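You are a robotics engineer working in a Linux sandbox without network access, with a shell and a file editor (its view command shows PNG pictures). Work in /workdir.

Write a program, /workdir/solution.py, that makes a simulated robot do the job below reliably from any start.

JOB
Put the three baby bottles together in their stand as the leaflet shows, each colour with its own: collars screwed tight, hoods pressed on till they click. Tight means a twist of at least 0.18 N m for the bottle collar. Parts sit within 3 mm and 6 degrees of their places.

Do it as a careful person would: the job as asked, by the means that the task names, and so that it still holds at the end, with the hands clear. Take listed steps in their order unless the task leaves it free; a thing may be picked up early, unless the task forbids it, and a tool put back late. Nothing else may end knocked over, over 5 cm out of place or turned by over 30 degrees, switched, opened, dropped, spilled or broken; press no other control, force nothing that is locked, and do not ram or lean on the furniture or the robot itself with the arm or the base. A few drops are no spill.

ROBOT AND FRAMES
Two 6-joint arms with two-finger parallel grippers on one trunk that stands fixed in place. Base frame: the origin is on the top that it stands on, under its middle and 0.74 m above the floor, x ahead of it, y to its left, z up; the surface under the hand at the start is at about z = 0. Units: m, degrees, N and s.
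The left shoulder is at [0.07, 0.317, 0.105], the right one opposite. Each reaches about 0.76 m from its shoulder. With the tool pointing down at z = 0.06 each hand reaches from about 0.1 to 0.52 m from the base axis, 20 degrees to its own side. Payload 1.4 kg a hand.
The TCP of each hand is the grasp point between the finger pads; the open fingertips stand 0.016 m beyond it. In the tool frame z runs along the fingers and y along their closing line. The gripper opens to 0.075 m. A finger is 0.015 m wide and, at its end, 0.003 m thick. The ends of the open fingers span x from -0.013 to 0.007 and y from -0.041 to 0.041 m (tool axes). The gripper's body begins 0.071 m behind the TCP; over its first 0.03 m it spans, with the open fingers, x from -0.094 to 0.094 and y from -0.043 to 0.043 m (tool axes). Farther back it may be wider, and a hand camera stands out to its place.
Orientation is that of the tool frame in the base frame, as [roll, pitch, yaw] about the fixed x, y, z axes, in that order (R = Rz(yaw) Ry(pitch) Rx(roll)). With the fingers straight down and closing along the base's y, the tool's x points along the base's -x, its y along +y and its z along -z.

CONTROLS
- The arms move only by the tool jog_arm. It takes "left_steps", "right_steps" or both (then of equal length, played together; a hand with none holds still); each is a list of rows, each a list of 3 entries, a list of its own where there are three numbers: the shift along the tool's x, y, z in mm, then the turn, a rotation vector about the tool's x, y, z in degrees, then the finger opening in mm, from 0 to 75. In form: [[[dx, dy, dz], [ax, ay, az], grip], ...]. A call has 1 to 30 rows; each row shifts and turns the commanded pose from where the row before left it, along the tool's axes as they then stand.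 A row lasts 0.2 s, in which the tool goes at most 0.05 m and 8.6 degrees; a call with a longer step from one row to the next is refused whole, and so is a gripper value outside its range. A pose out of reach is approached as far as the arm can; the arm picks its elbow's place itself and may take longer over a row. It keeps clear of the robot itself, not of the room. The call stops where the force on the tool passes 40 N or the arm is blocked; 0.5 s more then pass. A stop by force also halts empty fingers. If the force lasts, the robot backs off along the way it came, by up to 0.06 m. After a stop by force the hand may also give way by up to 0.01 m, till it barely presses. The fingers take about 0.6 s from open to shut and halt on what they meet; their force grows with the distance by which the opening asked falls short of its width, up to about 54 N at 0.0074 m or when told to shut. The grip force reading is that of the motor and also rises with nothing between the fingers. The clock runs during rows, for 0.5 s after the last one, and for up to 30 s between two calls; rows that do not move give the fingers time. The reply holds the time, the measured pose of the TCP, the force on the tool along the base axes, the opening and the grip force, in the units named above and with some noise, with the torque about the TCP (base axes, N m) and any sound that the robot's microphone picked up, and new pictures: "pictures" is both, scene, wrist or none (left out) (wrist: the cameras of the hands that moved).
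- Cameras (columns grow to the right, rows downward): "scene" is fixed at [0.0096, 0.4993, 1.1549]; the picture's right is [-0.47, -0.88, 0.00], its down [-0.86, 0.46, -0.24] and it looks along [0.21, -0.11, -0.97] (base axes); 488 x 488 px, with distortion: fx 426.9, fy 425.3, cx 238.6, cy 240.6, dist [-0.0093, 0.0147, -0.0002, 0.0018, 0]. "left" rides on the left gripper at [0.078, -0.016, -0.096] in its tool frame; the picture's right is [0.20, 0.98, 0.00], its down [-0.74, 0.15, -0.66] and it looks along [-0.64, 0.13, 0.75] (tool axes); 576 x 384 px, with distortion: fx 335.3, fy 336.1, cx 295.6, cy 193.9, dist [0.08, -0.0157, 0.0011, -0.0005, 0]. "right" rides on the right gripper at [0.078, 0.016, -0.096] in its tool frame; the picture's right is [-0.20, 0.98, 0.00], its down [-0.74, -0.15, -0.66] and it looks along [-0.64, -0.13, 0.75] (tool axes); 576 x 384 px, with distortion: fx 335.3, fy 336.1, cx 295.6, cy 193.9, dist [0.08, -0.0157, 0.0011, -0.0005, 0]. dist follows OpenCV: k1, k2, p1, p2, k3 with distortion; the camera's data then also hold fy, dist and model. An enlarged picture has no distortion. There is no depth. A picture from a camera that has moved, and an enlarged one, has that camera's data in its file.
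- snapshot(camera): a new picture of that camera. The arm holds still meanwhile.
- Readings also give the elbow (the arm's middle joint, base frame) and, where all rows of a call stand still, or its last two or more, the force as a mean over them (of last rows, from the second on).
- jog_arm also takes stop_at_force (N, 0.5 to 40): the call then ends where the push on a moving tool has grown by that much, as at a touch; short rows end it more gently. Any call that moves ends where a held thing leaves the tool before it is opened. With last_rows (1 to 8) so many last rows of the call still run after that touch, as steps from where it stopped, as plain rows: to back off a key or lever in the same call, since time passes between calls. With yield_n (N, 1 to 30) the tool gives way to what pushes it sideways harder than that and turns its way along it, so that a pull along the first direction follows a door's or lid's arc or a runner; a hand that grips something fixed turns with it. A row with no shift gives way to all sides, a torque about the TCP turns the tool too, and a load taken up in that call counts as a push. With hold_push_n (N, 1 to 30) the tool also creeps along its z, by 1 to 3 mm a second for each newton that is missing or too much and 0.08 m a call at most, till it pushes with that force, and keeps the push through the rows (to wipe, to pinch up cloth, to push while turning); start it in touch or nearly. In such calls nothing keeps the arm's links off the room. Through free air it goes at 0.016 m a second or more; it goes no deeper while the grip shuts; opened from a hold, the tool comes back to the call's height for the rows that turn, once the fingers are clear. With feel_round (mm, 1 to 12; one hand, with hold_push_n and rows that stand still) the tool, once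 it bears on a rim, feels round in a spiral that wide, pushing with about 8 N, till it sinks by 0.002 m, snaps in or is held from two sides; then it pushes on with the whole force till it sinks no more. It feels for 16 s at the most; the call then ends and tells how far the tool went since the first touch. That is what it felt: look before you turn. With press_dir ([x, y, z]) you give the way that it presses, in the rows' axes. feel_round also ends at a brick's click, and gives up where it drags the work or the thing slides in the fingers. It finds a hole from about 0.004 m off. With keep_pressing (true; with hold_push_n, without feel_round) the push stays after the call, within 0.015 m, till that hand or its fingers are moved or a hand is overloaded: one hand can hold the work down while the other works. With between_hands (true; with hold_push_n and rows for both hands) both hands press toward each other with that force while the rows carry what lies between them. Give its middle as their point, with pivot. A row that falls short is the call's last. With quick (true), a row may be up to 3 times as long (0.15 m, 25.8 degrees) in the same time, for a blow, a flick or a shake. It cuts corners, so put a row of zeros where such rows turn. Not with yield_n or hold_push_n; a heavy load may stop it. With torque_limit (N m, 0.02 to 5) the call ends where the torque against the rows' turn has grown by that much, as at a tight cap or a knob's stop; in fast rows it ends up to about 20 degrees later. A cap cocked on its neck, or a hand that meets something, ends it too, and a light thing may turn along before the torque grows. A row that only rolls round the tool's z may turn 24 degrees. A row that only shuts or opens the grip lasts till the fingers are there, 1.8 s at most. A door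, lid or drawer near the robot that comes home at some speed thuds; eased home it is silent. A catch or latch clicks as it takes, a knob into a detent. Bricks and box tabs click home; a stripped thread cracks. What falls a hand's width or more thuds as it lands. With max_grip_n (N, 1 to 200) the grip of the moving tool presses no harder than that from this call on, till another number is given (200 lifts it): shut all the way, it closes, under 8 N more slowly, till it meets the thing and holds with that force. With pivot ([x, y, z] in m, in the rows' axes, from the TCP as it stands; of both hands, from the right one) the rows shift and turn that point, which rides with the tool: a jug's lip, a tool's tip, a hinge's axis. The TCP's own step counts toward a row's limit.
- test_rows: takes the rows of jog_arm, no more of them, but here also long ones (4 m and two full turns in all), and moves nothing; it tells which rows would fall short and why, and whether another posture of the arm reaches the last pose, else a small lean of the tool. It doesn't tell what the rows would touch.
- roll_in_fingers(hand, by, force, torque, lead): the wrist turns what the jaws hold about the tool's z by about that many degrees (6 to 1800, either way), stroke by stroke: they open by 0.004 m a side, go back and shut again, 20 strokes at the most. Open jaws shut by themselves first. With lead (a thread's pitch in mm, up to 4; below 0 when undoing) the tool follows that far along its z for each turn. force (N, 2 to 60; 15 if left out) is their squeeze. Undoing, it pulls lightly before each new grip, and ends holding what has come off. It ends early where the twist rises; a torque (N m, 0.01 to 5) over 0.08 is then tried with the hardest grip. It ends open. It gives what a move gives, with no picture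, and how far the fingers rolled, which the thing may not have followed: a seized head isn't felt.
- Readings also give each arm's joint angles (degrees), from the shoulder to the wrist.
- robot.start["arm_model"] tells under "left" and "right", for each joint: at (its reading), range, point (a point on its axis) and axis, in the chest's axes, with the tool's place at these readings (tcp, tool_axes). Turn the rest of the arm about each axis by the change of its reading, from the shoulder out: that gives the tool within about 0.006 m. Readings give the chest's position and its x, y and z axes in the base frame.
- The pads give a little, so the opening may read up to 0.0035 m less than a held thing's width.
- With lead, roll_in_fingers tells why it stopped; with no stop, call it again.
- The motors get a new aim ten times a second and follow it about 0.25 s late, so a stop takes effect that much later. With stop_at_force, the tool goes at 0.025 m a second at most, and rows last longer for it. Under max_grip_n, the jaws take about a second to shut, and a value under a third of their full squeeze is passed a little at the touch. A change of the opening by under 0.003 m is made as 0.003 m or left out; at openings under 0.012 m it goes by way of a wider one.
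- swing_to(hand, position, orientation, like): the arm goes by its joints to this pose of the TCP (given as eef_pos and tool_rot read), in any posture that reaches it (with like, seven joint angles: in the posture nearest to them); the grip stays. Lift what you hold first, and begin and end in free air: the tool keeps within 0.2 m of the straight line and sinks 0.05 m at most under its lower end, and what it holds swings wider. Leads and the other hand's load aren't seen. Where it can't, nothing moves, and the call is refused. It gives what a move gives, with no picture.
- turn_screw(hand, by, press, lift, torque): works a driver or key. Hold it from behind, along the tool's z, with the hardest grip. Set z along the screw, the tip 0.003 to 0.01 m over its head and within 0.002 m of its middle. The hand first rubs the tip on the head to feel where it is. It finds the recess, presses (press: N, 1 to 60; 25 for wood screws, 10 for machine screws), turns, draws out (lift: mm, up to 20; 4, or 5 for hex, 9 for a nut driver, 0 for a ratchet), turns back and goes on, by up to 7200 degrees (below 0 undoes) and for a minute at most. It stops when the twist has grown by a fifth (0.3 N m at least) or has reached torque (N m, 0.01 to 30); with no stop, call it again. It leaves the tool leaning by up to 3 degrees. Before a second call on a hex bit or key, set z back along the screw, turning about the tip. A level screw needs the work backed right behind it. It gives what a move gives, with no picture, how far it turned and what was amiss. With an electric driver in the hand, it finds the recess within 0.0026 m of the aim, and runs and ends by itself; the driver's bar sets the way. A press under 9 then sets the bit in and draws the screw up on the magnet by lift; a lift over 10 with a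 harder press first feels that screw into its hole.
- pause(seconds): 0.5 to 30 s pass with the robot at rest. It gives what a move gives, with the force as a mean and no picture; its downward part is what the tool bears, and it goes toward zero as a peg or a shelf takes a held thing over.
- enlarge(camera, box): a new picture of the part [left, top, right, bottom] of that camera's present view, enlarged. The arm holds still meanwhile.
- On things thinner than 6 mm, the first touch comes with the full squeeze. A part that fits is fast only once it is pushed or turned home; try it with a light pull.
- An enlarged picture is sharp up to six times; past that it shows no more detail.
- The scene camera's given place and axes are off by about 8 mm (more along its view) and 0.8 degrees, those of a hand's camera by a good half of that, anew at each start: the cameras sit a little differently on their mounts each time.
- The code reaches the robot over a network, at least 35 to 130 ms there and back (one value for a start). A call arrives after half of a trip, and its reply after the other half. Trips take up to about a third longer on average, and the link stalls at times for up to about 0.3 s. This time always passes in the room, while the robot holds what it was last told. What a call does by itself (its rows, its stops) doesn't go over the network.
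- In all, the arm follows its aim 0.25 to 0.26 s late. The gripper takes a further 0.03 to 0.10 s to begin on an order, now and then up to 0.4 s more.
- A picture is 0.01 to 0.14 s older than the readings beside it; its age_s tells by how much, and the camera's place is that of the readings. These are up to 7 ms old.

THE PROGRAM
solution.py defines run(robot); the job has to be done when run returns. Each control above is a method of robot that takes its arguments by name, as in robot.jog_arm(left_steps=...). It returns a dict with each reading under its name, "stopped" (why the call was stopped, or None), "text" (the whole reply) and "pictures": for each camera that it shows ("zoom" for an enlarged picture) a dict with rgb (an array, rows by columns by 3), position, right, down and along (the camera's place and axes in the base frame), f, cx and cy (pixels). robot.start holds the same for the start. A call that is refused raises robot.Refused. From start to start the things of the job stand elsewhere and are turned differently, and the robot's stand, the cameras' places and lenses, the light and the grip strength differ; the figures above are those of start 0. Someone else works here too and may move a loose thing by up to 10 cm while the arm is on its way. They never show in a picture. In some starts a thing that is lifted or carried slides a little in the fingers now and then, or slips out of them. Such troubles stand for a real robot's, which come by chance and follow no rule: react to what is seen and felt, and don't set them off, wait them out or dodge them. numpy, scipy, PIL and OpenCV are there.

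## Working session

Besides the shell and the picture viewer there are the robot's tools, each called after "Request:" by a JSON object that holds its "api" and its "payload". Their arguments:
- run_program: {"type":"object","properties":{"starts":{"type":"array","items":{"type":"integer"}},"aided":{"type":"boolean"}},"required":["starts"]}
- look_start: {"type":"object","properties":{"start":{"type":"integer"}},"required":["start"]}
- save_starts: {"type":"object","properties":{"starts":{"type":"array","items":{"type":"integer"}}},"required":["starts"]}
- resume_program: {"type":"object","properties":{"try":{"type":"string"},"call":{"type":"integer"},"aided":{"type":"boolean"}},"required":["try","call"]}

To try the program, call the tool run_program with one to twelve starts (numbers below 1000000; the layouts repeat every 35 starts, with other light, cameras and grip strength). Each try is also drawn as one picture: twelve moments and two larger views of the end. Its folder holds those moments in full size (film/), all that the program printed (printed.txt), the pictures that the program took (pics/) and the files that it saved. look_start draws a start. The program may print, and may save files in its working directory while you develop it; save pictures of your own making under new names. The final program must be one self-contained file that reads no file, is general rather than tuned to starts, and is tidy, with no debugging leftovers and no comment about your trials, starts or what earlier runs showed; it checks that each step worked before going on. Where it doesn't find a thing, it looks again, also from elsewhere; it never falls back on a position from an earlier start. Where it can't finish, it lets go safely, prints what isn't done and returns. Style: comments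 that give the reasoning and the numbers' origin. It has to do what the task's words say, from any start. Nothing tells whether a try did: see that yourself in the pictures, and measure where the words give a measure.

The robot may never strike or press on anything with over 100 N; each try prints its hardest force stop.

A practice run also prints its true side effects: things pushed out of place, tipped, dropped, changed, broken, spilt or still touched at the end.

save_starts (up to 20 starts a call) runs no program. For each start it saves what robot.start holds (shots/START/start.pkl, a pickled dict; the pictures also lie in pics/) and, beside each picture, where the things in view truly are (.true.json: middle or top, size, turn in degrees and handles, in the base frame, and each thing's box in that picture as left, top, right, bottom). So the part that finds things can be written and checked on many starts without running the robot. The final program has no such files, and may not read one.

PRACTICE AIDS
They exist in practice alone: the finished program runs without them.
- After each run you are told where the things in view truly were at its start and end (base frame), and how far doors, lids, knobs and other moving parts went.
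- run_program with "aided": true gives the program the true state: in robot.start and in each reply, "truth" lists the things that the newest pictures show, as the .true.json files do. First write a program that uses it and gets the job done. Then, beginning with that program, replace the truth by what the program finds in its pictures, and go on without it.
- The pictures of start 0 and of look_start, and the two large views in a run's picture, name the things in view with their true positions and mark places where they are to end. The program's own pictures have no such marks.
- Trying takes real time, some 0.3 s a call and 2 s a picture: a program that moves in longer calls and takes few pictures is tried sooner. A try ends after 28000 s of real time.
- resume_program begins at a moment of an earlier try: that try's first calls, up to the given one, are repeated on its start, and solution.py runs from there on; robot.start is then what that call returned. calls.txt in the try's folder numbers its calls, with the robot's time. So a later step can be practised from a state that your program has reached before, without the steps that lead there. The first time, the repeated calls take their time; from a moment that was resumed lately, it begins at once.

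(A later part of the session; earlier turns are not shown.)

```bash
cd /workdir; cat src/17_hand.py src/18_faults.py src/20_sight.py
```

```text
# ------------------------------------------------------------------------------ the hand's shape

# Sections through a finger in mm, from its outline in the hand's pictures: z, least and most x,
# and how far its inner and outer face lie beyond half the opening.
FINGER = np.array([(16, -5.1, 6, 0, 2.7), (9.4, -11.7, 6, 0, 3.9), (-10.9, -30.2, 6.1, .9, 7.5),
                   (-48.6, -66.2, 6, 3.6, 23.3), (-57, -90, 7, 3, 27)])


def finger_pieces():
    """A finger as two convex wedges."""
    corners = np.array([[(x1, y0, z), (x1, y1, z), (x0, y0, z), (x0, min(y0 + 3, y1), z)]
                        for z, x0, x1, y0, y1 in FINGER]) / 1000
    return [ConvexHull(piece.reshape(-1, 3)) for piece in (corners[:3], corners[2:])]


def finger_balls():
    balls = []
    for z in (14.5, 10.5, 5, -2, -10, -20, -33, -48):
        x0, x1, y0, y1 = (np.interp(-z, -FINGER[:, 0], FINGER[:, i]) for i in (1, 2, 3, 4))
        r = (y1 - y0) / 2
        count = int((x1 - x0 - 2 * r) / max(5, 1.5 * r)) + 2
        balls += [(x, y0 + r, z, r) for x in np.linspace(x0 + r, x1 - r, count)]
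    return np.array(balls) / 1000


FINGER_PIECES, FINGER_BALLS = finger_pieces(), finger_balls()


def behind_fingers(eye, points, opening):
    """Which of the points the fingers hide from the eye; all in tool axes."""
    hidden = np.zeros(len(points), bool)
    for flip in ([1, 1, 1], [1, -1, 1]):
        for piece in FINGER_PIECES:
            normals, offsets = piece.equations[:, :3], piece.equations[:, 3] - .0008
            outside = normals @ (eye * flip - [0, opening / 2, 0]) + offsets
            rate = ((points - eye) * flip) @ normals.T
            cross = -outside / np.where(rate == 0, 1e-12, rate)
            enter, leave = np.where(rate < 0, cross, 0).max(1), np.where(rate >= 0, cross, 1).min(1)
            hidden |= enter < np.minimum(leave, 1)
    return hidden


def hand_balls(side, opening, load=None):
    """Fingers, body, camera stalk and whatever is held (a Thing in tool axes): rows x, y, z, r."""
    y = .016 if side == "right" else -.016
    finger = FINGER_BALLS + [0, opening / 2, 0, 0]
    balls = [finger, finger * [1, -1, 1, 1],
             [(x, s * .028, -.075, .018) for x in (-.078, -.044, -.01) for s in (-1, 0, 1)],
             [(-.044, 0, z, .045) for z in (-.11, -.14, -.17)],
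             [(.082, y, -.1, .019), (.055, y / 2, -.11, .016), (.025, 0, -.115, .018)]]
    for r, low, high in BULK[load.kind] if load else ():
        heights = np.linspace(low + r / 2, high - r / 2, int((high - low) / max(r, 12)) + 1)
        balls.append([(*load.at(h / 1000), 1.1 * r / 1000) for h in heights])
    return np.concatenate(balls)


# ------------------------------------------------------------------------------ the arms' faults
# What separates an arm's readings from the truth, and the size to expect of each: the joints'
# zero offsets, their sag per N m, half their play, a rest that wanders as the posture changes,
# the shift and turn of the camera's mount, and a shift of the whole arm.

OFFSET, SAG, PLAY, WANDER, MOUNT_SHIFT, MOUNT_TURN, FOOT = (
    slice(a, b) for a, b in ((0, 6), (6, 12), (12, 18), (18, 24), (24, 27), (27, 30), (30, 33)))
FAULT_SPREAD = np.r_[rad([.5, .5, .5, 2.3, 2, 2.2]), rad([1e-3, .05, .07, .3, 1, 1e-3]), rad([.12] + [.05] * 5),
                     rad([.07, .07, .07, .12, .12, .12]), [.005] * 3, rad([.5] * 3), [.003] * 3]


def joint_error(motors, slack, faults):
    return (faults[..., OFFSET] + faults[..., SAG] * weight_torque(motors)
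            + faults[..., PLAY] * slack + faults[..., WANDER])


def fault_covariance():
    """The readings put the TCP within a few mm although the wrist is degrees off: so, with the
    tool upright in the middle of the arm's range, the shift makes up for the joints' errors."""
    middle = np.array([.34, 0, .13])
    q = inverse(0, middle, about(1, np.pi))
    mixing = np.diag(FAULT_SPREAD)
    mixing[FOOT] -= jacobian(0, q, middle).T @ (mixing[OFFSET] + weight_torque(q)[:, None] * mixing[SAG])
    return mixing @ mixing.T


# ------------------------------------------------------------------------------ pictures
# Colours are told by their tint, log(R/G) and log(B/G), taken against that of the wooden top, so
# that neither the light nor a camera's cast matters. Of the tint's two parts, `cold` runs from
# pink to green and `deep` from blue over grey and wood to yellow.

GRIPPER_ROW = 335                                   # from this row on the hand sees its own body


def tint(rgb):
    light = np.log(rgb + 4)
    return light[..., [0, 2]] - light[..., 1:2]


def blur(image, width):
    return cv2.GaussianBlur(image.astype(np.float32), (0, 0), width)


def sample(image, at):
    at = at.astype(np.float32)
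    return cv2.remap(image, at[..., 0], at[..., 1], cv2.INTER_LINEAR, borderMode=cv2.BORDER_REPLICATE)


def wood_tint(views):
    """The commonest of the brownish tints."""
    pixels = np.concatenate([blur(view.rgb, 1.5)[::3, ::3].reshape(-1, 3) for view in views])
    counts, reds, blues = np.histogram2d(*tint(pixels[pixels[:, 1] > 50]).T, 120, [[0, .6], [-.8, -.2]])
    i, j = np.unravel_index(blur(counts, 4).argmax(), counts.shape)
    return np.float32([reds[i] + .0025, blues[j] + .0025])


def undistorted(picture):
    """The picture as a plain pinhole camera would take it, and which of its pixels are real."""
    lens = np.array([[picture["f"], 0, picture["cx"]], [0, picture["fy"], picture["cy"]], [0, 0, 1]])
    plain = lens.copy()
    plain[1, 1] = picture["f"]
    maps = cv2.initUndistortRectifyMap(lens, np.array(picture["dist"], float), None, plain,
                                       picture["rgb"].shape[1::-1], cv2.CV_32FC1)
    real = cv2.remap(np.ones(maps[0].shape, np.uint8), *maps, cv2.INTER_NEAREST)
    real[GRIPPER_ROW:] = 0
    return (cv2.remap(picture["rgb"], *maps, cv2.INTER_CUBIC, borderMode=cv2.BORDER_REPLICATE),
            cv2.erode(real, np.ones((7, 7)), borderValue=0))


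class View:
    """A hand camera's picture, with the arm's readings at that moment."""

    def __init__(self, arm, picture):
        self.arm, self.motors, self.slack, self.opening = arm, arm.motors, arm.slack.copy(), arm.opening
        self.f, self.centre = picture["f"], np.array([picture["cx"], picture["cy"]])
        self.rgb, self.real = undistorted(picture)

    def developed(self):
        """A copy that also tells how much each pixel looks like each of the parts' colours."""
        view = copy(self)
        view.develop()
        return view

    def develop(self):
        self.image = blur(self.rgb, .7)
        red, blue = np.moveaxis(tint(self.image) - self.arm.wood, -1, 0)
        self.cold, self.deep = cold, deep = -.87 * red - .48 * blue, .48 * red - .87 * blue
        self.fingers = self.finger_mask()
        lit = ramp(self.image.max(2), 18, 35)
        # A teat is only 0.04 colder than the wood and the boards, so their level is taken locally.
        smooth, level = blur(cold, 1.3), np.zeros((96, 144), np.float32)
        small, usable = smooth[::4, ::4], ((self.image[..., 1] > 50) & ~self.fingers)[::4, ::4]
        for band in (.03, .02, .018, .018):
            plain = usable & (abs(small - level) < band)
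            level = blur(small * plain, 6) / (blur(plain, 6) + 1e-3)
        above = smooth - cv2.resize(level, cold.shape[::-1])
        self.likeness = {name: (lit * like).astype(np.float32) for name, like in {
            "green": ramp(cold - .6 * np.maximum(deep, 0), .1, .45) * ramp(deep, -.6, -.45),
            "pink": ramp(-cold, .08, .32),
            "yellow": ramp(deep, .2, .6) * ramp(cold, .03, .15),
            "blue": ramp(-deep, .38, .58) * ramp(cold, 0, .05) * ramp(-cold, -.45, -.3),
            "beige": ramp(above, .008, .03) * ramp(-above, -.14, -.09) * ramp(deep, -.24, -.14)
            * ramp(-deep, -.4, -.28)}.items()}

    def finger_mask(self):
        place, axes = self.arm.camera()
        mask = np.zeros_like(self.real)
        for flip in ([1, 1, 1], [1, -1, 1]):
            for piece in FINGER_PIECES:
                corners = self.pixel(((piece.points + [0, self.opening / 2, 0]) * flip - place) @ axes)
                cv2.fillConvexPoly(mask, cv2.convexHull(corners.round().astype(np.int32)), 1)
        return cv2.dilate(mask, np.ones((7, 7))) >= self.real

    def pose(self, faults=None):
        """The camera's true place and axes, for one set of faults or a stack of them."""
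        arm = self.arm
        faults = arm.faults if faults is None else faults
        p, R = forward(arm.foot(faults), self.motors + joint_error(self.motors, self.slack, faults))
        place, axes = arm.camera(faults)
        return p + apply(R, place), R @ axes

    def pixel(self, points):
        return points[..., :2] / np.maximum(points[..., 2:], .01) * self.f + self.centre

    def ray(self, pixels):
        return np.concatenate([(pixels - self.centre) / self.f, np.ones(pixels.shape[:-1] + (1,))], -1)

    def covers(self, pixels):
        return sample(self.real, pixels[None])[0] > 0

    def hidden(self, points):
        place, axes = self.arm.camera()
        return behind_fingers(place, points @ axes.T + place, self.opening)


# ------------------------------------------------------------------------------ fitting a part to a picture
# Here things are given in the camera's frame. A part's edges are of three sorts: its RIM against
# the background, a CREASE between two of its faces, and a printed LINE.

RIM, CREASE, LINE = range(3)
GOOD = .5                                           # share of edges that must match; true fits get 0.7 to 1
Edges = namedtuple("Edges", "points pixels normals lengths sorts share")
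Sighting = namedtuple("Sighting", "thing covariance score share")


def cast(thing, rays):
    """Depth at which each ray meets the part's skin from outside (inf if not), and which piece of it."""
    axes = frame(thing.axis)
    (ox, oy, oz), (dx, dy, dz) = -thing.place @ axes, (rays @ axes).T
    outline = np.array(OUTLINE[thing.kind])[..., None] / 1000
    (r0, h0), (r1, h1) = outline[:-1].swapaxes(0, 1), outline[1:].swapaxes(0, 1)
    h1 = np.where(h0 == h1, h0 + 1e-5, h1)          # a flat face is a very blunt cone
    slope = (r1 - r0) / (h1 - h0)
    apex = r0 + slope * (oz - h0)
    a, b = dx * dx + dy * dy - (slope * dz) ** 2, ox * dx + oy * dy - apex * slope * dz
    with np.errstate(all="ignore"):
        t = (-b - np.sign(h1 - h0) * np.sqrt(b * b - a * (ox * ox + oy * oy - apex * apex))) / a
        h = oz + t * dz
        t = np.where(((h - h0) * (h - h1) <= 0) & (t > 0), t, np.inf)
    return t.min(0), t.argmin(0)


def edges_of(view, thing, others):
    """Points on the edges that the part shows, past the fingers and the other things."""
    axes = frame(thing.axis)
    eye, outline = -thing.place @ axes, np.array(OUTLINE[thing.kind]) / 1000
    printed = np.array(PRINTED.get(thing.kind, [])).reshape(-1, 2) / 1000
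    points, strokes = [], []                        # each point stands for a short stroke of its edge
    for r, h in [*np.unique(outline[outline[:, 0] > 0], axis=0), *printed]:
        count = int(r / .0005) + 6
        x, y = np.cos(np.arange(count) * 2 * np.pi / count), np.sin(np.arange(count) * 2 * np.pi / count)
        if thing.kind == "bottle":                  # its far side is too pale through the plastic
            x, y = np.array([x, y])[:, x * eye[0] + y * eye[1] > r]
        points.append(np.c_[r * x, r * y, h + 0 * x])
        strokes.append(np.c_[-y, x, 0 * x] * 2 * np.pi * r / count)
    sorts = np.concatenate([np.full(len(p), LINE if i >= len(points) - len(printed) else RIM) for i, p in enumerate(points)])
    for (r0, h0), (r1, h1) in zip(outline, outline[1:]):
        grazing = (r0 + (r1 - r0) / (h1 - h0 + 1e-9) * (eye[2] - h0)) / (np.hypot(*eye[:2]) + 1e-9)
        count = int(np.hypot(r1 - r0, h1 - h0) / .0025) + 1
        for side in (1, -1) if abs(grazing) < 1 else ():
            out = about(2, np.arctan2(eye[1], eye[0]) + side * np.arccos(grazing))[:, 0]
            stroke = ((r1 - r0) * out + (h1 - h0) * UP) / count
            points.append(r0 * out + h0 * UP + (np.arange(count)[:, None] + .5) * stroke)
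            strokes.append(np.tile(stroke, (count, 1)))
    points, strokes = thing.place + np.concatenate(points) @ axes.T, np.concatenate(strokes) @ axes.T
    sorts = np.r_[sorts, np.full(len(points) - len(sorts), RIM)]
    if not len(points):
        return Edges(*[np.zeros(0)] * 5, 0)
    pixels = view.pixel(points)
    along = view.pixel(points + strokes / 2) - view.pixel(points - strokes / 2)
    lengths, normals, depth = norm(along, axis=1), unit(along[:, ::-1] * [1, -1]), points[:, 2]

    # A ray just on either side of each point tells what sort of edge it lies on, if any.
    aside = normals * np.maximum(.3, .00012 * view.f / depth)[:, None]
    reach, piece = (x.reshape(2, -1) for x in cast(thing, view.ray(np.r_[pixels - aside, pixels + aside])))
    hit, faces = np.isfinite(reach), unit(np.diff(outline, axis=0))
    normals[hit[1] & ~hit[0]] *= -1
    front = reach.min(0) > depth - .004
    rim = (hit[0] != hit[1]) & front & (sorts == RIM)
    crease = hit.all(0) & front & (reach.min(0) < depth + .004) & (sorts == RIM)
    crease &= ((faces[piece[0]] * faces[piece[1]]).sum(1) < .8) | (reach.max(0) > depth + .01)
    sorts[crease] = CREASE
    whole = lengths[rim].sum() + 1e-9
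    if thing.kind == "bottle":                      # end on, hardly anything of it shows
        whole /= max(ramp(np.hypot(*unit(eye - MIDDLE["bottle"] * UP)[:2]), .2, .5), .01)
    keep = (rim | crease | (sorts == LINE) & ~hit.any(0)) & view.covers(pixels) & (depth > .02)
    keep[keep] = ~view.hidden(points[keep])
    for other in others:
        if keep.any() and angle_between(unit(other.middle()), unit(thing.middle())) < (
                .065 / norm(other.middle()) + .065 / norm(thing.middle())):
            at = np.nonzero(keep)[0]
            beyond = cast(other, view.ray(pixels[at] + 3 * normals[at]))[0]
            keep[at] = cast(other, view.ray(pixels[at] - 2 * normals[at]))[0] > depth[at] - .002
            if other.colour == thing.colour:
                sorts[at[np.isfinite(beyond) & (sorts[at] == RIM)]] = CREASE
    return Edges(points[keep], pixels[keep], normals[keep], lengths[keep], sorts[keep], lengths[rim & keep].sum() / whole)


def edge_evidence(view, edges, colour, span):
    """Along each edge point's normal: where the picture has edges, and how well they suit."""
    steps = np.arange(-span - 3, span + 3.1, .5)
    across, sorts = edges.normals[:, None, ::-1] * [1, -1], edges.sorts[:, None]
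    at = edges.pixels[:, None] + steps[:, None] * edges.normals[:, None]

    def profile(image):
        return (sample(image, at - 1.5 * across) + sample(image, at) + sample(image, at + 1.5 * across)) / 3

    rgb, like = profile(view.image), profile(view.likeness[colour])
    change = norm(rgb[:, 7:-5] - rgb[:, 5:-7], axis=2)
    contrast = change / (rgb[:, 6:-6].mean(2) + 25)
    inside, outside = like[:, 1:-11], like[:, 11:-1]
    # A teat's edge against wood has a third of the contrast of the coloured parts' edges.
    sharp = np.minimum(contrast / (.06 if colour == "beige" else .18), 1) * .8 + .2 * np.minimum(2 * contrast, 1)
    suits = np.where(sorts == RIM, np.maximum(inside - outside, .1 * inside) * sharp,
                     .6 * np.minimum(inside, outside) * np.minimum(contrast / .2, 1))
    if (sorts == LINE).any():
        ink = profile(.6 * view.deep + .4 * view.cold if colour == "yellow" else view.cold) * (-1 if colour == "pink" else 1)
        ridge = ink[:, 6:-6] - np.maximum(ink[:, 1:-11], ink[:, 11:-1])
        suits, change = np.where(sorts == LINE, .8 * ramp(ridge, .01, .08), suits), np.where(sorts == LINE, ink[:, 6:-6], change)
    before, here, after = change[:, :-2], change[:, 1:-1], change[:, 2:]
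    between = .25 * np.clip((before - after) / np.minimum(before - 2 * here + after, -1e-9), -1, 1)
    return steps[7:-7] + between, suits[:, 1:-1] * ((here >= after) & (here > before))


def edge_rates(view, edges, thing):
    """How far each edge point moves along its normal per change of the thing's state."""
    points, normals = edges.points, edges.normals
    pull = np.c_[normals, -(normals * points[:, :2]).sum(1) / points[:, 2]] * view.f / points[:, 2:]
    return np.c_[pull, np.cross(np.cross(points - thing.place, pull), thing.axis)]


def best_shift(view, edges, colour, reach):
    """The shift in the picture that puts the most of the part's colour just inside its rim."""
    rim = np.nonzero(edges.sorts == RIM)[0][::2]
    step = max(1.5, reach / 12)
    grid = np.stack(np.meshgrid(*2 * [np.arange(-12, 13) * step]), -1).reshape(-1, 1, 2)
    grid = grid[norm(grid[:, 0], axis=1) <= reach]
    at, like = edges.pixels[rim] + grid, view.likeness[colour]
    gain = sum(sample(like, at - wide * edges.normals[rim]) - sample(like, at + wide * edges.normals[rim])
               for wide in (1 + step / 2, 2 + 1.5 * step)) @ edges.lengths[rim]
    return grid[np.argmax(gain * (1 - .3 * (norm(grid[:, 0], axis=1) / reach) ** 2)), 0]


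def fit(view, guess, covariance, others=()):
    """Draw a guess with this covariance onto the picture's edges. None if too little of it shows."""
    thing = guess.carried(np.zeros(3), np.eye(3))
    scale = view.f / max(thing.middle()[2], .03)
    belief = np.linalg.inv(4 * covariance + guess.spread(.003, rad(4)))
    for stage, span in enumerate((0, 7, 5, 3.5, 2.5)):
        edges = edges_of(view, thing, others)
        if (edges.sorts == RIM).sum() < 8:
            return None
        rates = edge_rates(view, edges, thing)
        if stage == 0:
            doubt = np.sqrt(np.einsum("ij,jk,ik->i", rates, covariance, rates)[edges.sorts == RIM].mean())
            thing.place += np.r_[best_shift(view, edges, thing.colour, np.clip(3 * doubt, 4, 50)) / scale, 0]
            continue
        span *= max(1, scale / 1800)
        offsets, suits = edge_evidence(view, edges, thing.colour, round(span))
        change = np.zeros(6)
        # Each point is drawn to the edges near it, and "near" narrows from round to round.
        for near in span * np.array([.6, .4, .3, .22]):
            off = offsets - (rates @ change)[:, None]
            pulls = suits * np.exp(-.5 * (off / near) ** 2)
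            total = pulls.sum(1) + .15
            weights = np.minimum(edges.lengths, 4) / 12 / total / near ** 2      # one independent value in 12 px
            information = rates.T @ (rates * (weights * pulls.sum(1))[:, None]) + belief
            change = np.linalg.solve(information, rates.T @ (weights * (pulls * offsets).sum(1))
                                     + belief @ (guess.state() - thing.state()))
        thing.nudge(change)
    matched = (np.minimum(2 * suits, 1) * (abs(off) < 1 + .0003 * scale)).max(1)
    counts = edges.lengths * np.array([1, .15, .3])[edges.sorts]
    # The outlines and the lens are good to about 0.2 mm across the view and 0.6 % along it.
    floor = thing.spread(.0002 + .25 / scale, rad(.8))
    floor[:3, :3] += np.outer(thing.middle(), thing.middle()) * .006 ** 2
    floor[3:, 3:] += np.outer(thing.axis, thing.axis)
    return Sighting(thing, np.linalg.inv(information) + floor, matched @ counts / counts.sum(), edges.share)


def silhouette(view, thing, step=2):
    """A grid of pixels round the part, and which of them it covers."""
    middle = thing.middle()
    reach = {"vent": .068, "teat": .033}.get(thing.kind, .042) * view.f * norm(middle) / middle[2] ** 2
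    ticks = np.arange(-reach, reach, max(step, reach / 22))
    grid = view.pixel(middle) + np.stack(np.meshgrid(ticks, ticks), -1)
    return grid, np.isfinite(cast(thing, view.ray(grid.reshape(-1, 2)))[0]).reshape(grid.shape[:2])


def resting_axes(kind, dropped):
    """The ways in which a part may lie about: upright, with one side up on a board's edge, or on
    its side. A vent then rests on flange and tip, a teat on flange and nipple."""
    ways = [(0, 1)] + [(18, 6)] * (kind in ("teat", "collar", "hood"))
    if kind in ("bottle", "vent") or dropped and kind != "ring":
        ways.append(({"vent": 78, "teat": 113}.get(kind, 90), 16))
    if dropped and kind in ("vent", "collar", "hood"):
        ways.append((180, 1))
    return [about(2, 2 * np.pi * i / count) @ about(1, rad(tilt)) @ UP for tilt, count in ways for i in range(count)]


def overlap(view, thing, patch, centre=None):
    """Common share of a patch and a part's silhouette; given the patch's centre, the part is
    first moved onto it."""
    grid, covered = silhouette(view, thing)
    size, area = covered.sum() * (grid[0, 1, 0] - grid[0, 0, 0]) ** 2, patch.sum()
    if not .35 * size < area < 2.5 * size:
        return 0
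    if centre is not None:
        shift = centre - grid[covered].mean(0)
        grid, thing.place = grid + shift, thing.place + np.r_[shift * thing.middle()[2] / view.f, 0]
    common = sample(patch, grid)[covered].mean() * size
    return common / (size + area - common)


def discover(view, known, wanted, dropped):
    """Sightings of parts in the coloured patches that the known things do not account for."""
    p, R = view.pose()
    found = []
    for colour in sorted({colour for colour, _ in wanted}):
        like = blur(view.likeness[colour], 1) * ~view.fingers
        for thing in known:
            if thing.colour == colour:
                grid, covered = silhouette(view, thing)
                for x, y in grid[covered]:
                    cv2.circle(like, (round(x), round(y)), int(grid[0, 1, 0] - grid[0, 0, 0]) + 3, 0, -1)
        # Streaks in the wood are as pale as a teat, but narrow.
        patches = cv2.morphologyEx(np.uint8(like > .5), cv2.MORPH_OPEN, np.ones((7, 7) if colour == "beige" else (2, 2)))
        count, labels, boxes, centres = cv2.connectedComponentsWithStats(patches)
        for label in range(1, count):
            ray = R @ view.ray(centres[label])
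            spot = p - ray * p[2] / min(ray[2], -1e-3)
            if boxes[label, cv2.CC_STAT_AREA] < 150 or norm(spot - p) > .6 or not -.1 < spot[0] < .8:
                continue
            patch, sightings = np.float32(labels == label), []
            for kind in KINDS[colour]:
                guesses = []
                for axis in resting_axes(kind, (colour, kind) in dropped):
                    thing = Thing(kind, colour, np.zeros(3), axis)
                    thing.place[2] = BOARD / 2 - thing.lowest()[2]
                    thing.place += p + ray * (thing.middle()[2] - p[2]) / ray[2] - thing.middle()
                    thing = thing.within(p, R)
                    guesses.append((overlap(view, thing, patch, centres[label]) + .1 * (axis[2] > .99), thing))
                for common, thing in sorted(guesses, key=lambda guess: -guess[0])[:4]:
                    sighting = common > .35 and fit(view, thing, thing.spread(np.array([.003, .003, .012]), rad(8)), known)
                    if sighting and sighting.share > .6:
                        sightings.append((sighting.score * np.sqrt(overlap(view, sighting.thing, patch)), sighting))
            merit, sighting = max(sightings, key=lambda pair: pair[0], default=(0, None))
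            if merit > GOOD and (colour, sighting.thing.kind) in wanted:
                found.append(sighting)
    return found


def mount_misfit(views):
    """The fingers are the one dark thing that stays put in all of an arm's pictures. Returns a
    function of the faults: how far (px) their modelled outline lies from that dark patch's."""
    view = views[0]
    grey = np.percentile([v.rgb.mean(2) for v in views], 70, axis=0).astype(np.float32)
    low, high = cv2.erode(grey, np.ones((7, 7))), cv2.dilate(grey, np.ones((7, 7)))
    dark = np.uint8(np.where(high > 1.7 * low, 2 * grey < low + high, grey < .55 * np.median(grey[:100])))
    dark = cv2.morphologyEx(dark, cv2.MORPH_CLOSE, np.ones((5, 5)))
    outside = blur(cv2.distanceTransform(1 - dark, cv2.DIST_L2, 0) - cv2.distanceTransform(dark, cv2.DIST_L2, 0), 1)
    z = np.r_[16, 16, np.arange(14, -40, -4)]
    x0, x1, y0, y1 = (np.interp(-z, -FINGER[:, 0], FINGER[:, i]) for i in (1, 2, 3, 4))
    ridges = np.r_[np.c_[x0, y0, z], np.c_[x1, y1, z]] / 1000 + [0, view.opening / 2, 0]
    ridges = np.r_[ridges, ridges * [1, -1, 1]]

    def misfit(faults):
        place, axes = view.arm.camera(faults)
        pixels = view.pixel((ridges - place) @ axes)
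        return map_coordinates(outside, pixels.T[::-1], order=1, mode="nearest") * ramp(GRIPPER_ROW - pixels[:, 1], 0, 20)

    return misfit
```

```bash
cd /workdir; cat src/30_world.py src/40_plan.py
```

```text
# ------------------------------------------------------------------------------ what is where

CELL = .003
SURE = 1.2                                          # credit that no single picture can give


class World:
    """One Kalman filter over both arms' faults and all things' places and axes. Each sighting thus
    both finds a thing and calibrates the arm, and the newest one counts most where the hand now is."""

    def __init__(self, arms):
        self.arms, self.things = arms, []
        self.covariance = block_diag(fault_covariance(), fault_covariance())
        self.looked_from = {arm: arm.motors for arm in arms}
        self.last_seen = {}                         # where each sort of part last went missing
        self.dropped = set()                        # the sorts that may lie any way up

    def rows(self, member):
        size = len(FAULT_SPREAD)
        if member in self.arms:
            return size * self.arms.index(member) + np.arange(size)
        return 2 * size + 6 * self.things.index(member) + np.arange(6)

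    def add(self, thing, shift, tilt):
        self.things.append(thing)
        self.covariance = block_diag(self.covariance, thing.spread(shift, tilt))

    def remove(self, thing):
        for axis in (0, 1):
            self.covariance = np.delete(self.covariance, self.rows(thing), axis)
        self.things.remove(thing)

    def lose(self, thing):
        if thing.rested or thing.holder:
            place = thing.holder.pose()[0] if thing.holder else thing.place
            self.last_seen.setdefault((thing.colour, thing.kind), []).append(place)
        self.remove(thing)

    def renew(self, thing, pose, shift, tilt, holder=None):
        """Start a thing afresh at the pose of another."""
        self.remove(thing)
        thing.place, thing.axis, thing.holder = pose.place, pose.axis, holder
        self.add(thing, shift, tilt)

    def shake(self, things, shift, tilt=0.):
        """These things may have been moved a little, all as one."""
        rows = np.concatenate([self.rows(thing) for thing in things])
        self.covariance[np.ix_(rows, rows)] += np.tile(things[0].spread(shift, tilt), (len(things),) * 2)

    def joined(self, rates):
        whole = np.zeros((len(next(iter(rates.values()))), len(self.covariance)))
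        for member, rate in rates.items():
            whole[:, self.rows(member)] = rate
        return whole

    def learn(self, rates, misfit, noise, limit=np.inf):
        """Take in a measurement that misses its forecast by `misfit` and changes with the members at
        these rates. One that is off by many times the spread counts less; beyond `limit`, not at all."""
        rates = self.joined(rates)
        shared = self.covariance @ rates.T
        spread = rates @ shared + noise
        surprise = misfit @ np.linalg.solve(spread, misfit)
        if surprise > limit:
            return False
        gain = np.linalg.solve(spread * max(1, surprise / (6 + 2 * len(misfit))), shared.T).T
        self.covariance = self.covariance - gain @ shared.T
        self.covariance = (self.covariance + self.covariance.T) / 2
        change = gain @ misfit
        for arm in self.arms:
            arm.faults = arm.faults + change[self.rows(arm)]
        for thing in self.things:
            thing.nudge(change[self.rows(thing)])
        return True

    def learn_mount(self, views):
        arm, misfit = views[0].arm, mount_misfit(views)
        mount, faults = slice(MOUNT_SHIFT.start, MOUNT_TURN.stop), np.zeros(len(FAULT_SPREAD))

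        def residuals(x):
            return np.r_[misfit(np.r_[faults[:mount.start], x * FAULT_SPREAD[mount], 0, 0, 0]) / 2, x]

        for softness in (10, 3, .7):
            best = least_squares(residuals, faults[mount] / FAULT_SPREAD[mount], loss="cauchy", f_scale=softness, diff_step=None,
                                 jac=lambda x: np.array([residuals(x + e) - residuals(x - e) for e in .02 * np.eye(6)]).T / .04)
            faults[mount] = best.x * FAULT_SPREAD[mount]
        arm.faults[mount], rows = faults[mount], self.rows(arm)[mount]
        self.covariance[np.ix_(rows, rows)] = (np.linalg.inv(best.jac.T @ best.jac + np.eye(6))
                                               * np.outer(FAULT_SPREAD[mount], FAULT_SPREAD[mount]))
        return best

    def rest(self, thing):
        """A loose thing touches the table or a board; a ring stands level on its plate."""
        thing.rested = True
        if thing.kind == "ring":
            self.learn({thing: np.eye(6)[2:5]}, np.r_[BOARD, 0, 0] - thing.state()[2:5], np.diag([.0003, .002, .002]) ** 2, 60)
            return
        r, h, z = thing.lowest()
        rate = np.r_[UP, -r * unit(thing.axis[:2]), h]
        self.learn({thing: rate[None]}, np.array([BOARD / 2 - z]), np.array([[.004 ** 2]]), 16)

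    def tie(self, thing, base, height, shift, tilt):
        """The thing sits on the other's axis at this height, within a shift and a tilt."""
        rate = np.eye(6) + height * np.eye(6, k=3)
        self.learn({thing: np.eye(6), base: -rate}, rate @ base.state() - thing.state(),
                   np.diag(np.r_[shift, tilt, tilt, 1] ** 2))

    def forecast(self, view, thing):
        """The thing in the camera's frame, and how that changes with the arm's faults and its own state."""
        arm, small = view.arm, 1e-5
        faults = arm.faults + np.r_[[0 * arm.faults], small * np.eye(len(arm.faults))]
        p, R = arm.camera(faults) if thing.holder else view.pose(faults)
        states = np.c_[apply(R.swapaxes(1, 2), thing.place - p), thing.axis @ R]
        return thing.within(p[0], R[0]), {arm: (states[1:] - states[0]).T / small, thing: block_diag(R[0].T, R[0].T)}

    def take_in(self, view, thing, sighting, limit):
        guess, rates = self.forecast(view, thing)
        return self.learn(rates, sighting.thing.state() - guess.state(), sighting.covariance, limit)

    def in_view(self, view):
        """The things in front of the camera, each in the camera's frame."""
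        pose, camera = view.pose(), view.arm.camera()
        seen = {t: t.within(*camera if t.holder else pose) for t in self.things if t.holder in (None, view.arm)}
        return {t: s for t, s in seen.items() if .03 < s.middle()[2] and norm(s.middle()) < .6
                and (abs(s.middle()[:2]) - .03 < s.middle()[2] * view.centre / view.f).all()}

    def drift(self, view):
        """What was learnt of the wander fades over some 30 degrees of the joints' way."""
        arm, rows = view.arm, self.rows(view.arm)[WANDER]
        kept = np.exp(-norm(view.motors - self.looked_from[arm]) / rad(30) - .01)
        self.looked_from[arm], arm.faults[WANDER] = view.motors, kept * arm.faults[WANDER]
        self.covariance[rows] *= kept
        self.covariance[:, rows] *= kept
        self.covariance[rows, rows] += (1 - kept ** 2) * FAULT_SPREAD[WANDER] ** 2

    def track(self, view, thing):
        """Follow a known thing into a view: its score, 0 if it is missing, None if it is hidden."""
        guess, rates = self.forecast(view, thing)
        rates = self.joined(rates)
        others = [seen for t, seen in self.in_view(view).items() if t is not thing]
        sighting = fit(view, guess, rates @ self.covariance @ rates.T, others)
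        if not sighting or sighting.share < .25:
            return None
        if sighting.score < GOOD or not self.take_in(view, thing, sighting, 60):
            if sighting.share < .6:
                return None
            thing.credit -= SURE * sighting.share
            return 0
        thing.credit = min(thing.credit + sighting.score * sighting.share, 1.9 * SURE)
        thing.best = max(thing.best, sighting.score * min(sighting.share + .2, 1))
        if thing.kind == "bottle" and not thing.holder and thing.axis[2] < .5:
            # Its coloured band is the same both ways round; only the measuring lines tell.
            twin = fit(view, sighting.thing.reversed(), sighting.covariance * 1e-6, others)
            thing.sense += (sighting.score - twin.score) * sighting.share if twin else 0
            if thing.sense < 0:
                thing.sense *= -1
                self.renew(thing, thing.reversed(), .003, rad(4))
        return sighting.score

    def missing(self):
        """The sorts of part of which not all are known for sure."""
        sure = [(t.colour, t.kind) for t in self.things if t.credit > SURE or t.seated or t.holder]
        return {(colour, kind) for colour in KINDS for kind in KINDS[colour]
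                if sure.count((colour, kind)) < (3 if kind in ("vent", "teat") else 1)}

    def study(self, view, covered=()):
        """Bring everything up to date from a view; returns what `track` said of each thing."""
        self.drift(view)
        # The plainest things come first, so that the faint ones are sought in a narrow place.
        order = sorted(self.in_view(view), key=lambda t: (not t.holder, t.kind in ("bottle", "teat"), -t.credit))
        shown = {thing: self.track(view, thing) for thing in order if thing not in covered}
        # A loose thing that fits poorly may be of another kind, or tilted: it is sought anew.
        poor = [t for t, score in shown.items() if score is not None and not (t.seated or t.holder)
                and score < .8 and t.best < .9]
        wanted = self.missing() | {(t.colour, kind) for t in poor for kind in KINDS[t.colour]}
        known = [seen for t, seen in self.in_view(view).items() if t not in poor and shown.get(t) != 0 or t.seated or t.holder]
        for sighting in discover(view, known, wanted, self.dropped):
            thing = sighting.thing.carried(*view.pose())
            rivals = [t for t in self.things if not t.holder and t.colour == thing.colour
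                      and norm(t.middle() - thing.middle()) < .028]
            if all(not t.seated and (shown.get(t) == 0 or sighting.score > max(shown.get(t) or 0, t.best - .05) + .06)
                   for t in rivals):
                for rival in rivals:
                    self.remove(rival)
                self.add(thing, .1, 1)
                self.take_in(view, thing, sighting, np.inf)
                thing.credit = thing.best = sighting.score * sighting.share
        for thing in [t for t in self.things if not (t.seated or t.holder)]:
            if thing.credit < .1:
                self.lose(thing)
            elif thing.credit > SURE and not thing.rested:
                self.rest(thing)
        return shown


class Table:
    """What the pictures show of the top itself, averaged over all views on a grid of 3 mm: where it
    is bare wood, how deep its tint is, and where it is black at the height of the pegs' holes."""

    def __init__(self):
        self.cells = np.stack(np.meshgrid(np.arange(0, .7, CELL), np.arange(-.9, .92, CELL), indexing="ij"), -1)
        self.sums, self.counts = np.zeros((2, 3) + self.cells.shape[:2], np.float32)

    def add(self, view):
        p, R = view.pose()
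        grey = view.image.mean(2)
        wood = (abs(view.cold) < .07) & (abs(view.deep) < .2)
        around = cv2.medianBlur(grey.astype(np.uint8), 25)
        hole = ramp(1 - grey / (around + 5.), .45, .65) * (blur(wood, 6) < .5)
        for layer, (z, image) in enumerate(((0, wood), (0, np.clip(view.deep, -.25, .1)), (PEG_TOP, hole))):
            points = (self.cells - p[:2]) @ R[:2] + (z - p[2]) * R[2]
            pixels = view.pixel(points)
            usable = sample(np.float32(~view.fingers), pixels) * (norm(points, axis=-1) < .5)
            self.sums[layer] += usable * sample(np.float32(image), pixels)
            self.counts[layer] += usable

    def mean(self, layer):
        return self.sums[layer] / (self.counts[layer] + .5)

    def spots(self, radius):
        """Places 3 cm apart with bare wood all round."""
        clearing = CELL * cv2.distanceTransform(np.uint8(self.mean(0) > .5), cv2.DIST_L2, 0)
        return self.cells[::10, ::10][clearing[::10, ::10] > radius]

    def leaflet_foot(self, middle):
        """Behind the stand, the leaflet begins with a step from the wood's tint to the paper's."""
        band, x = abs(self.cells[0, :, 1] - middle) < .18, self.cells[:, 0, 0]
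        deep = blur(self.mean(1), 1)[:, band]
        step = np.clip(np.roll(deep, 3, 0) - np.roll(deep, -3, 0), 0, .15).mean(1)
        return x[np.argmax(step * (x > .42) * (x < .62))]

    def pegs(self, things, leaflet):
        """The row of three black spots that is not made of collars, print or the robot's screws."""
        black = np.minimum(blur(self.mean(2), 1), .3)
        x, y = np.moveaxis(self.cells, -1, 0)
        black[(x < .12) | (x > leaflet[0] - .03) & (y > leaflet[1]) & (y < leaflet[2]) | (y < leaflet[1])] = 0
        for thing in things:
            if thing.kind == "collar":
                black[norm(self.cells - thing.place[:2], axis=-1) < .045] = 0
        rows = []
        for step in PEG_PITCH * about(2, rad(np.arange(0, 180, 1.5)))[:, :2, 0]:
            shift = np.round(step / CELL).astype(int)
            total = black + np.roll(black, shift, (0, 1)) + np.roll(black, -shift, (0, 1))
            rows.append((total.max(), self.cells.reshape(-1, 2)[total.argmax()] + np.outer([-1, 0, 1], step)))
        return max(rows, key=lambda row: row[0])[1]


# ------------------------------------------------------------------------------ keeping clear
# The hand is a heap of balls in tool axes, the things in the room are cylinders.

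LINK = .045                                         # half the thickness of the arm's links


def link_balls(foot, q):
    """Points along the upper arm, forearm and wrist."""
    points = chain(foot, q)[0]
    along = np.array([.25, .5, .75, 1])[:, None]
    balls = [points[..., i, None, :] * (1 - along) + points[..., i + 1, None, :] * along for i in (1, 2)]
    return np.concatenate(balls + [points[..., 4:5, :]], -2)


class Room:
    """What an arm has to keep clear of: things, rods (end, end, radius), the leaflet (x of its foot,
    least and most y), the wall on the right (its y) and everything below the floor."""

    def __init__(self, things, rods, leaflet, wall, floor):
        rows = [(*t.at((low + high) / 2000), *t.axis, r / 1000, (high - low) / 2000)
                for t in things for r, low, high in BULK[t.kind]]
        rows += [(*(a + b) / 2, *unit(b - a), r, norm(b - a) / 2) for a, b, r in rods]
        self.solids, self.leaflet, self.wall, self.floor = np.array(rows), leaflet, wall, floor

    def gap(self, points, radii, most=.035):
        """The least free space (up to `most`) round each set of balls in a stack; not the floor's."""
        x_foot, y_low, y_high = self.leaflet
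        x, y, z = np.moveaxis(points, -1, 0)
        # The leaflet leans back by 30 degrees and is 0.27 m high; the back wall is 0.17 m behind its foot.
        gaps = np.maximum(np.maximum((x_foot - x) * .87 + z * .5, z - .28), np.maximum(y_low - y, y - y_high))
        gaps = np.minimum(gaps, np.minimum(x_foot + .15 - x, y - self.wall))
        gaps = np.minimum(gaps - radii, most).reshape(-1)
        flat, radii = points.reshape(-1, 3), np.broadcast_to(radii, x.shape).reshape(-1)
        reach = np.hypot(self.solids[:, 6], self.solids[:, 7]) + most
        near = ((self.solids[:, :3] > flat.min(0) - LINK - reach[:, None])
                & (self.solids[:, :3] < flat.max(0) + LINK + reach[:, None])).all(1)
        solids, reach = self.solids[near], reach[near]
        apart = (flat * flat).sum(1)[:, None] - 2 * flat @ solids[:, :3].T + (solids[:, :3] ** 2).sum(1)
        i, j = np.nonzero(apart < (reach + radii[:, None]) ** 2)
        v, solid = flat[i] - solids[j, :3], solids[j]
        h = (v * solid[:, 3:6]).sum(1)
        out, over = np.sqrt(np.maximum(apart[i, j] - h * h, 0)) - solid[:, 6], abs(h) - solid[:, 7]
        d = np.minimum(np.maximum(out, over), 0) + np.hypot(np.maximum(out, 0), np.maximum(over, 0))
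        np.minimum.at(gaps, i, d - radii[i])
        return gaps.reshape(x.shape).min(-1)

    def gap_at(self, foot, q, balls):
        """Free space round arm and hand in each of these postures, also to the floor and the arm itself."""
        if len(q) > 200:
            return np.r_[self.gap_at(foot, q[:200], balls), self.gap_at(foot, q[200:], balls)]
        p, R = forward(foot, q)
        hand, links = p[:, None] + balls[:, :3] @ R.swapaxes(1, 2), link_balls(foot, q)
        own = np.hypot(norm(hand[..., :2] - foot[:2], axis=-1), np.maximum(hand[..., 2] - .11, 0)) - .06
        for k in range(3):
            own = np.minimum(own, norm(hand - links[:, k, None], axis=-1) - .04)
        # The fingertips have to come down to the table, and to touch it does no harm.
        low = hand[..., 2] + .02 * (norm(balls[:, :3], axis=1) < .06)
        gaps = np.minimum(np.minimum(own, low - self.floor) - balls[:, 3], links[:, 2:, 2:].min(1) - LINK - self.floor)
        return np.minimum(gaps.min(1), self.gap(np.concatenate([hand, links], 1), np.r_[balls[:, 3], [LINK] * 9]))


def steps_between(q0, q1, shift, angle):
    """Postures on the joints' straight way, no farther apart than a shift and a turn of the tool."""
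    fine = np.linspace(0, 1, 25)
    p, R = forward(0, q0 + fine[:, None] * (q1 - q0))
    cost = np.maximum(norm(np.diff(p, axis=0), axis=1) / shift,
                      norm(turn_of(R[:-1].swapaxes(1, 2) @ R[1:]), axis=1) / angle)
    cost = np.r_[0, np.cumsum(np.maximum(cost, abs(q1 - q0).max() / 24 / (1.5 * angle)) + 1e-9)]
    t = np.interp(np.linspace(0, cost[-1], int(cost[-1]) + 2), cost, fine)
    return q0 + t[1:, None] * (q1 - q0)


def route(arm, q1, room, margin=.025):
    """Corners of a way with `margin` of free space; near its ends, with what the ends have."""
    q0, foot, balls = arm.posture(), arm.foot(), arm.balls()
    ends = room.gap_at(foot, np.array([q0, q1]), balls)
    tips = forward(foot, np.array([q0, q1]))[0]

    def clear(a, b):
        q = steps_between(a, b, .015, .1)
        away = norm(forward(foot, q)[0][:, None] - tips, axis=-1)
        needed = np.minimum((ends - .002 + .2 * away).min(1), margin)
        return all((room.gap_at(foot, q[i::3], balls) >= needed[i::3]).all() for i in range(min(3, len(q))))

    if clear(q0, q1):
        return [q1]
    # Corners are drawn round the straight way, with the arm raised more often than not.
    corners = q0 + CHANCE.uniform(-.1, 1.1, (600, 1)) * (q1 - q0)
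    corners += CHANCE.uniform(.1, 1, (600, 1)) * CHANCE.normal([0, -.3, -.2, -.1, 0, 0], [.3, .4, .4, .4, .25, .25], (600, 6))
    corners = corners[arm.leeway(corners) > .05]
    corners = corners[room.gap_at(foot, corners, balls) > margin]
    corners = corners[np.argsort(norm(corners - q0, axis=1) + norm(corners - q1, axis=1))][:150]
    firsts, seconds = [], []
    for q in corners:
        out, back = clear(q0, q), clear(q, q1)
        if out and back:
            return [q, q1]
        for a, b in [(q, b) for b in seconds[:3] if out] + [(a, q) for a in firsts[:3] if back]:
            if clear(a, b):
                return [a, b, q1]
        firsts += [q] * int(out)
        seconds += [q] * int(back)
    raise Trouble(f"no free way for the {arm.side} arm")
```

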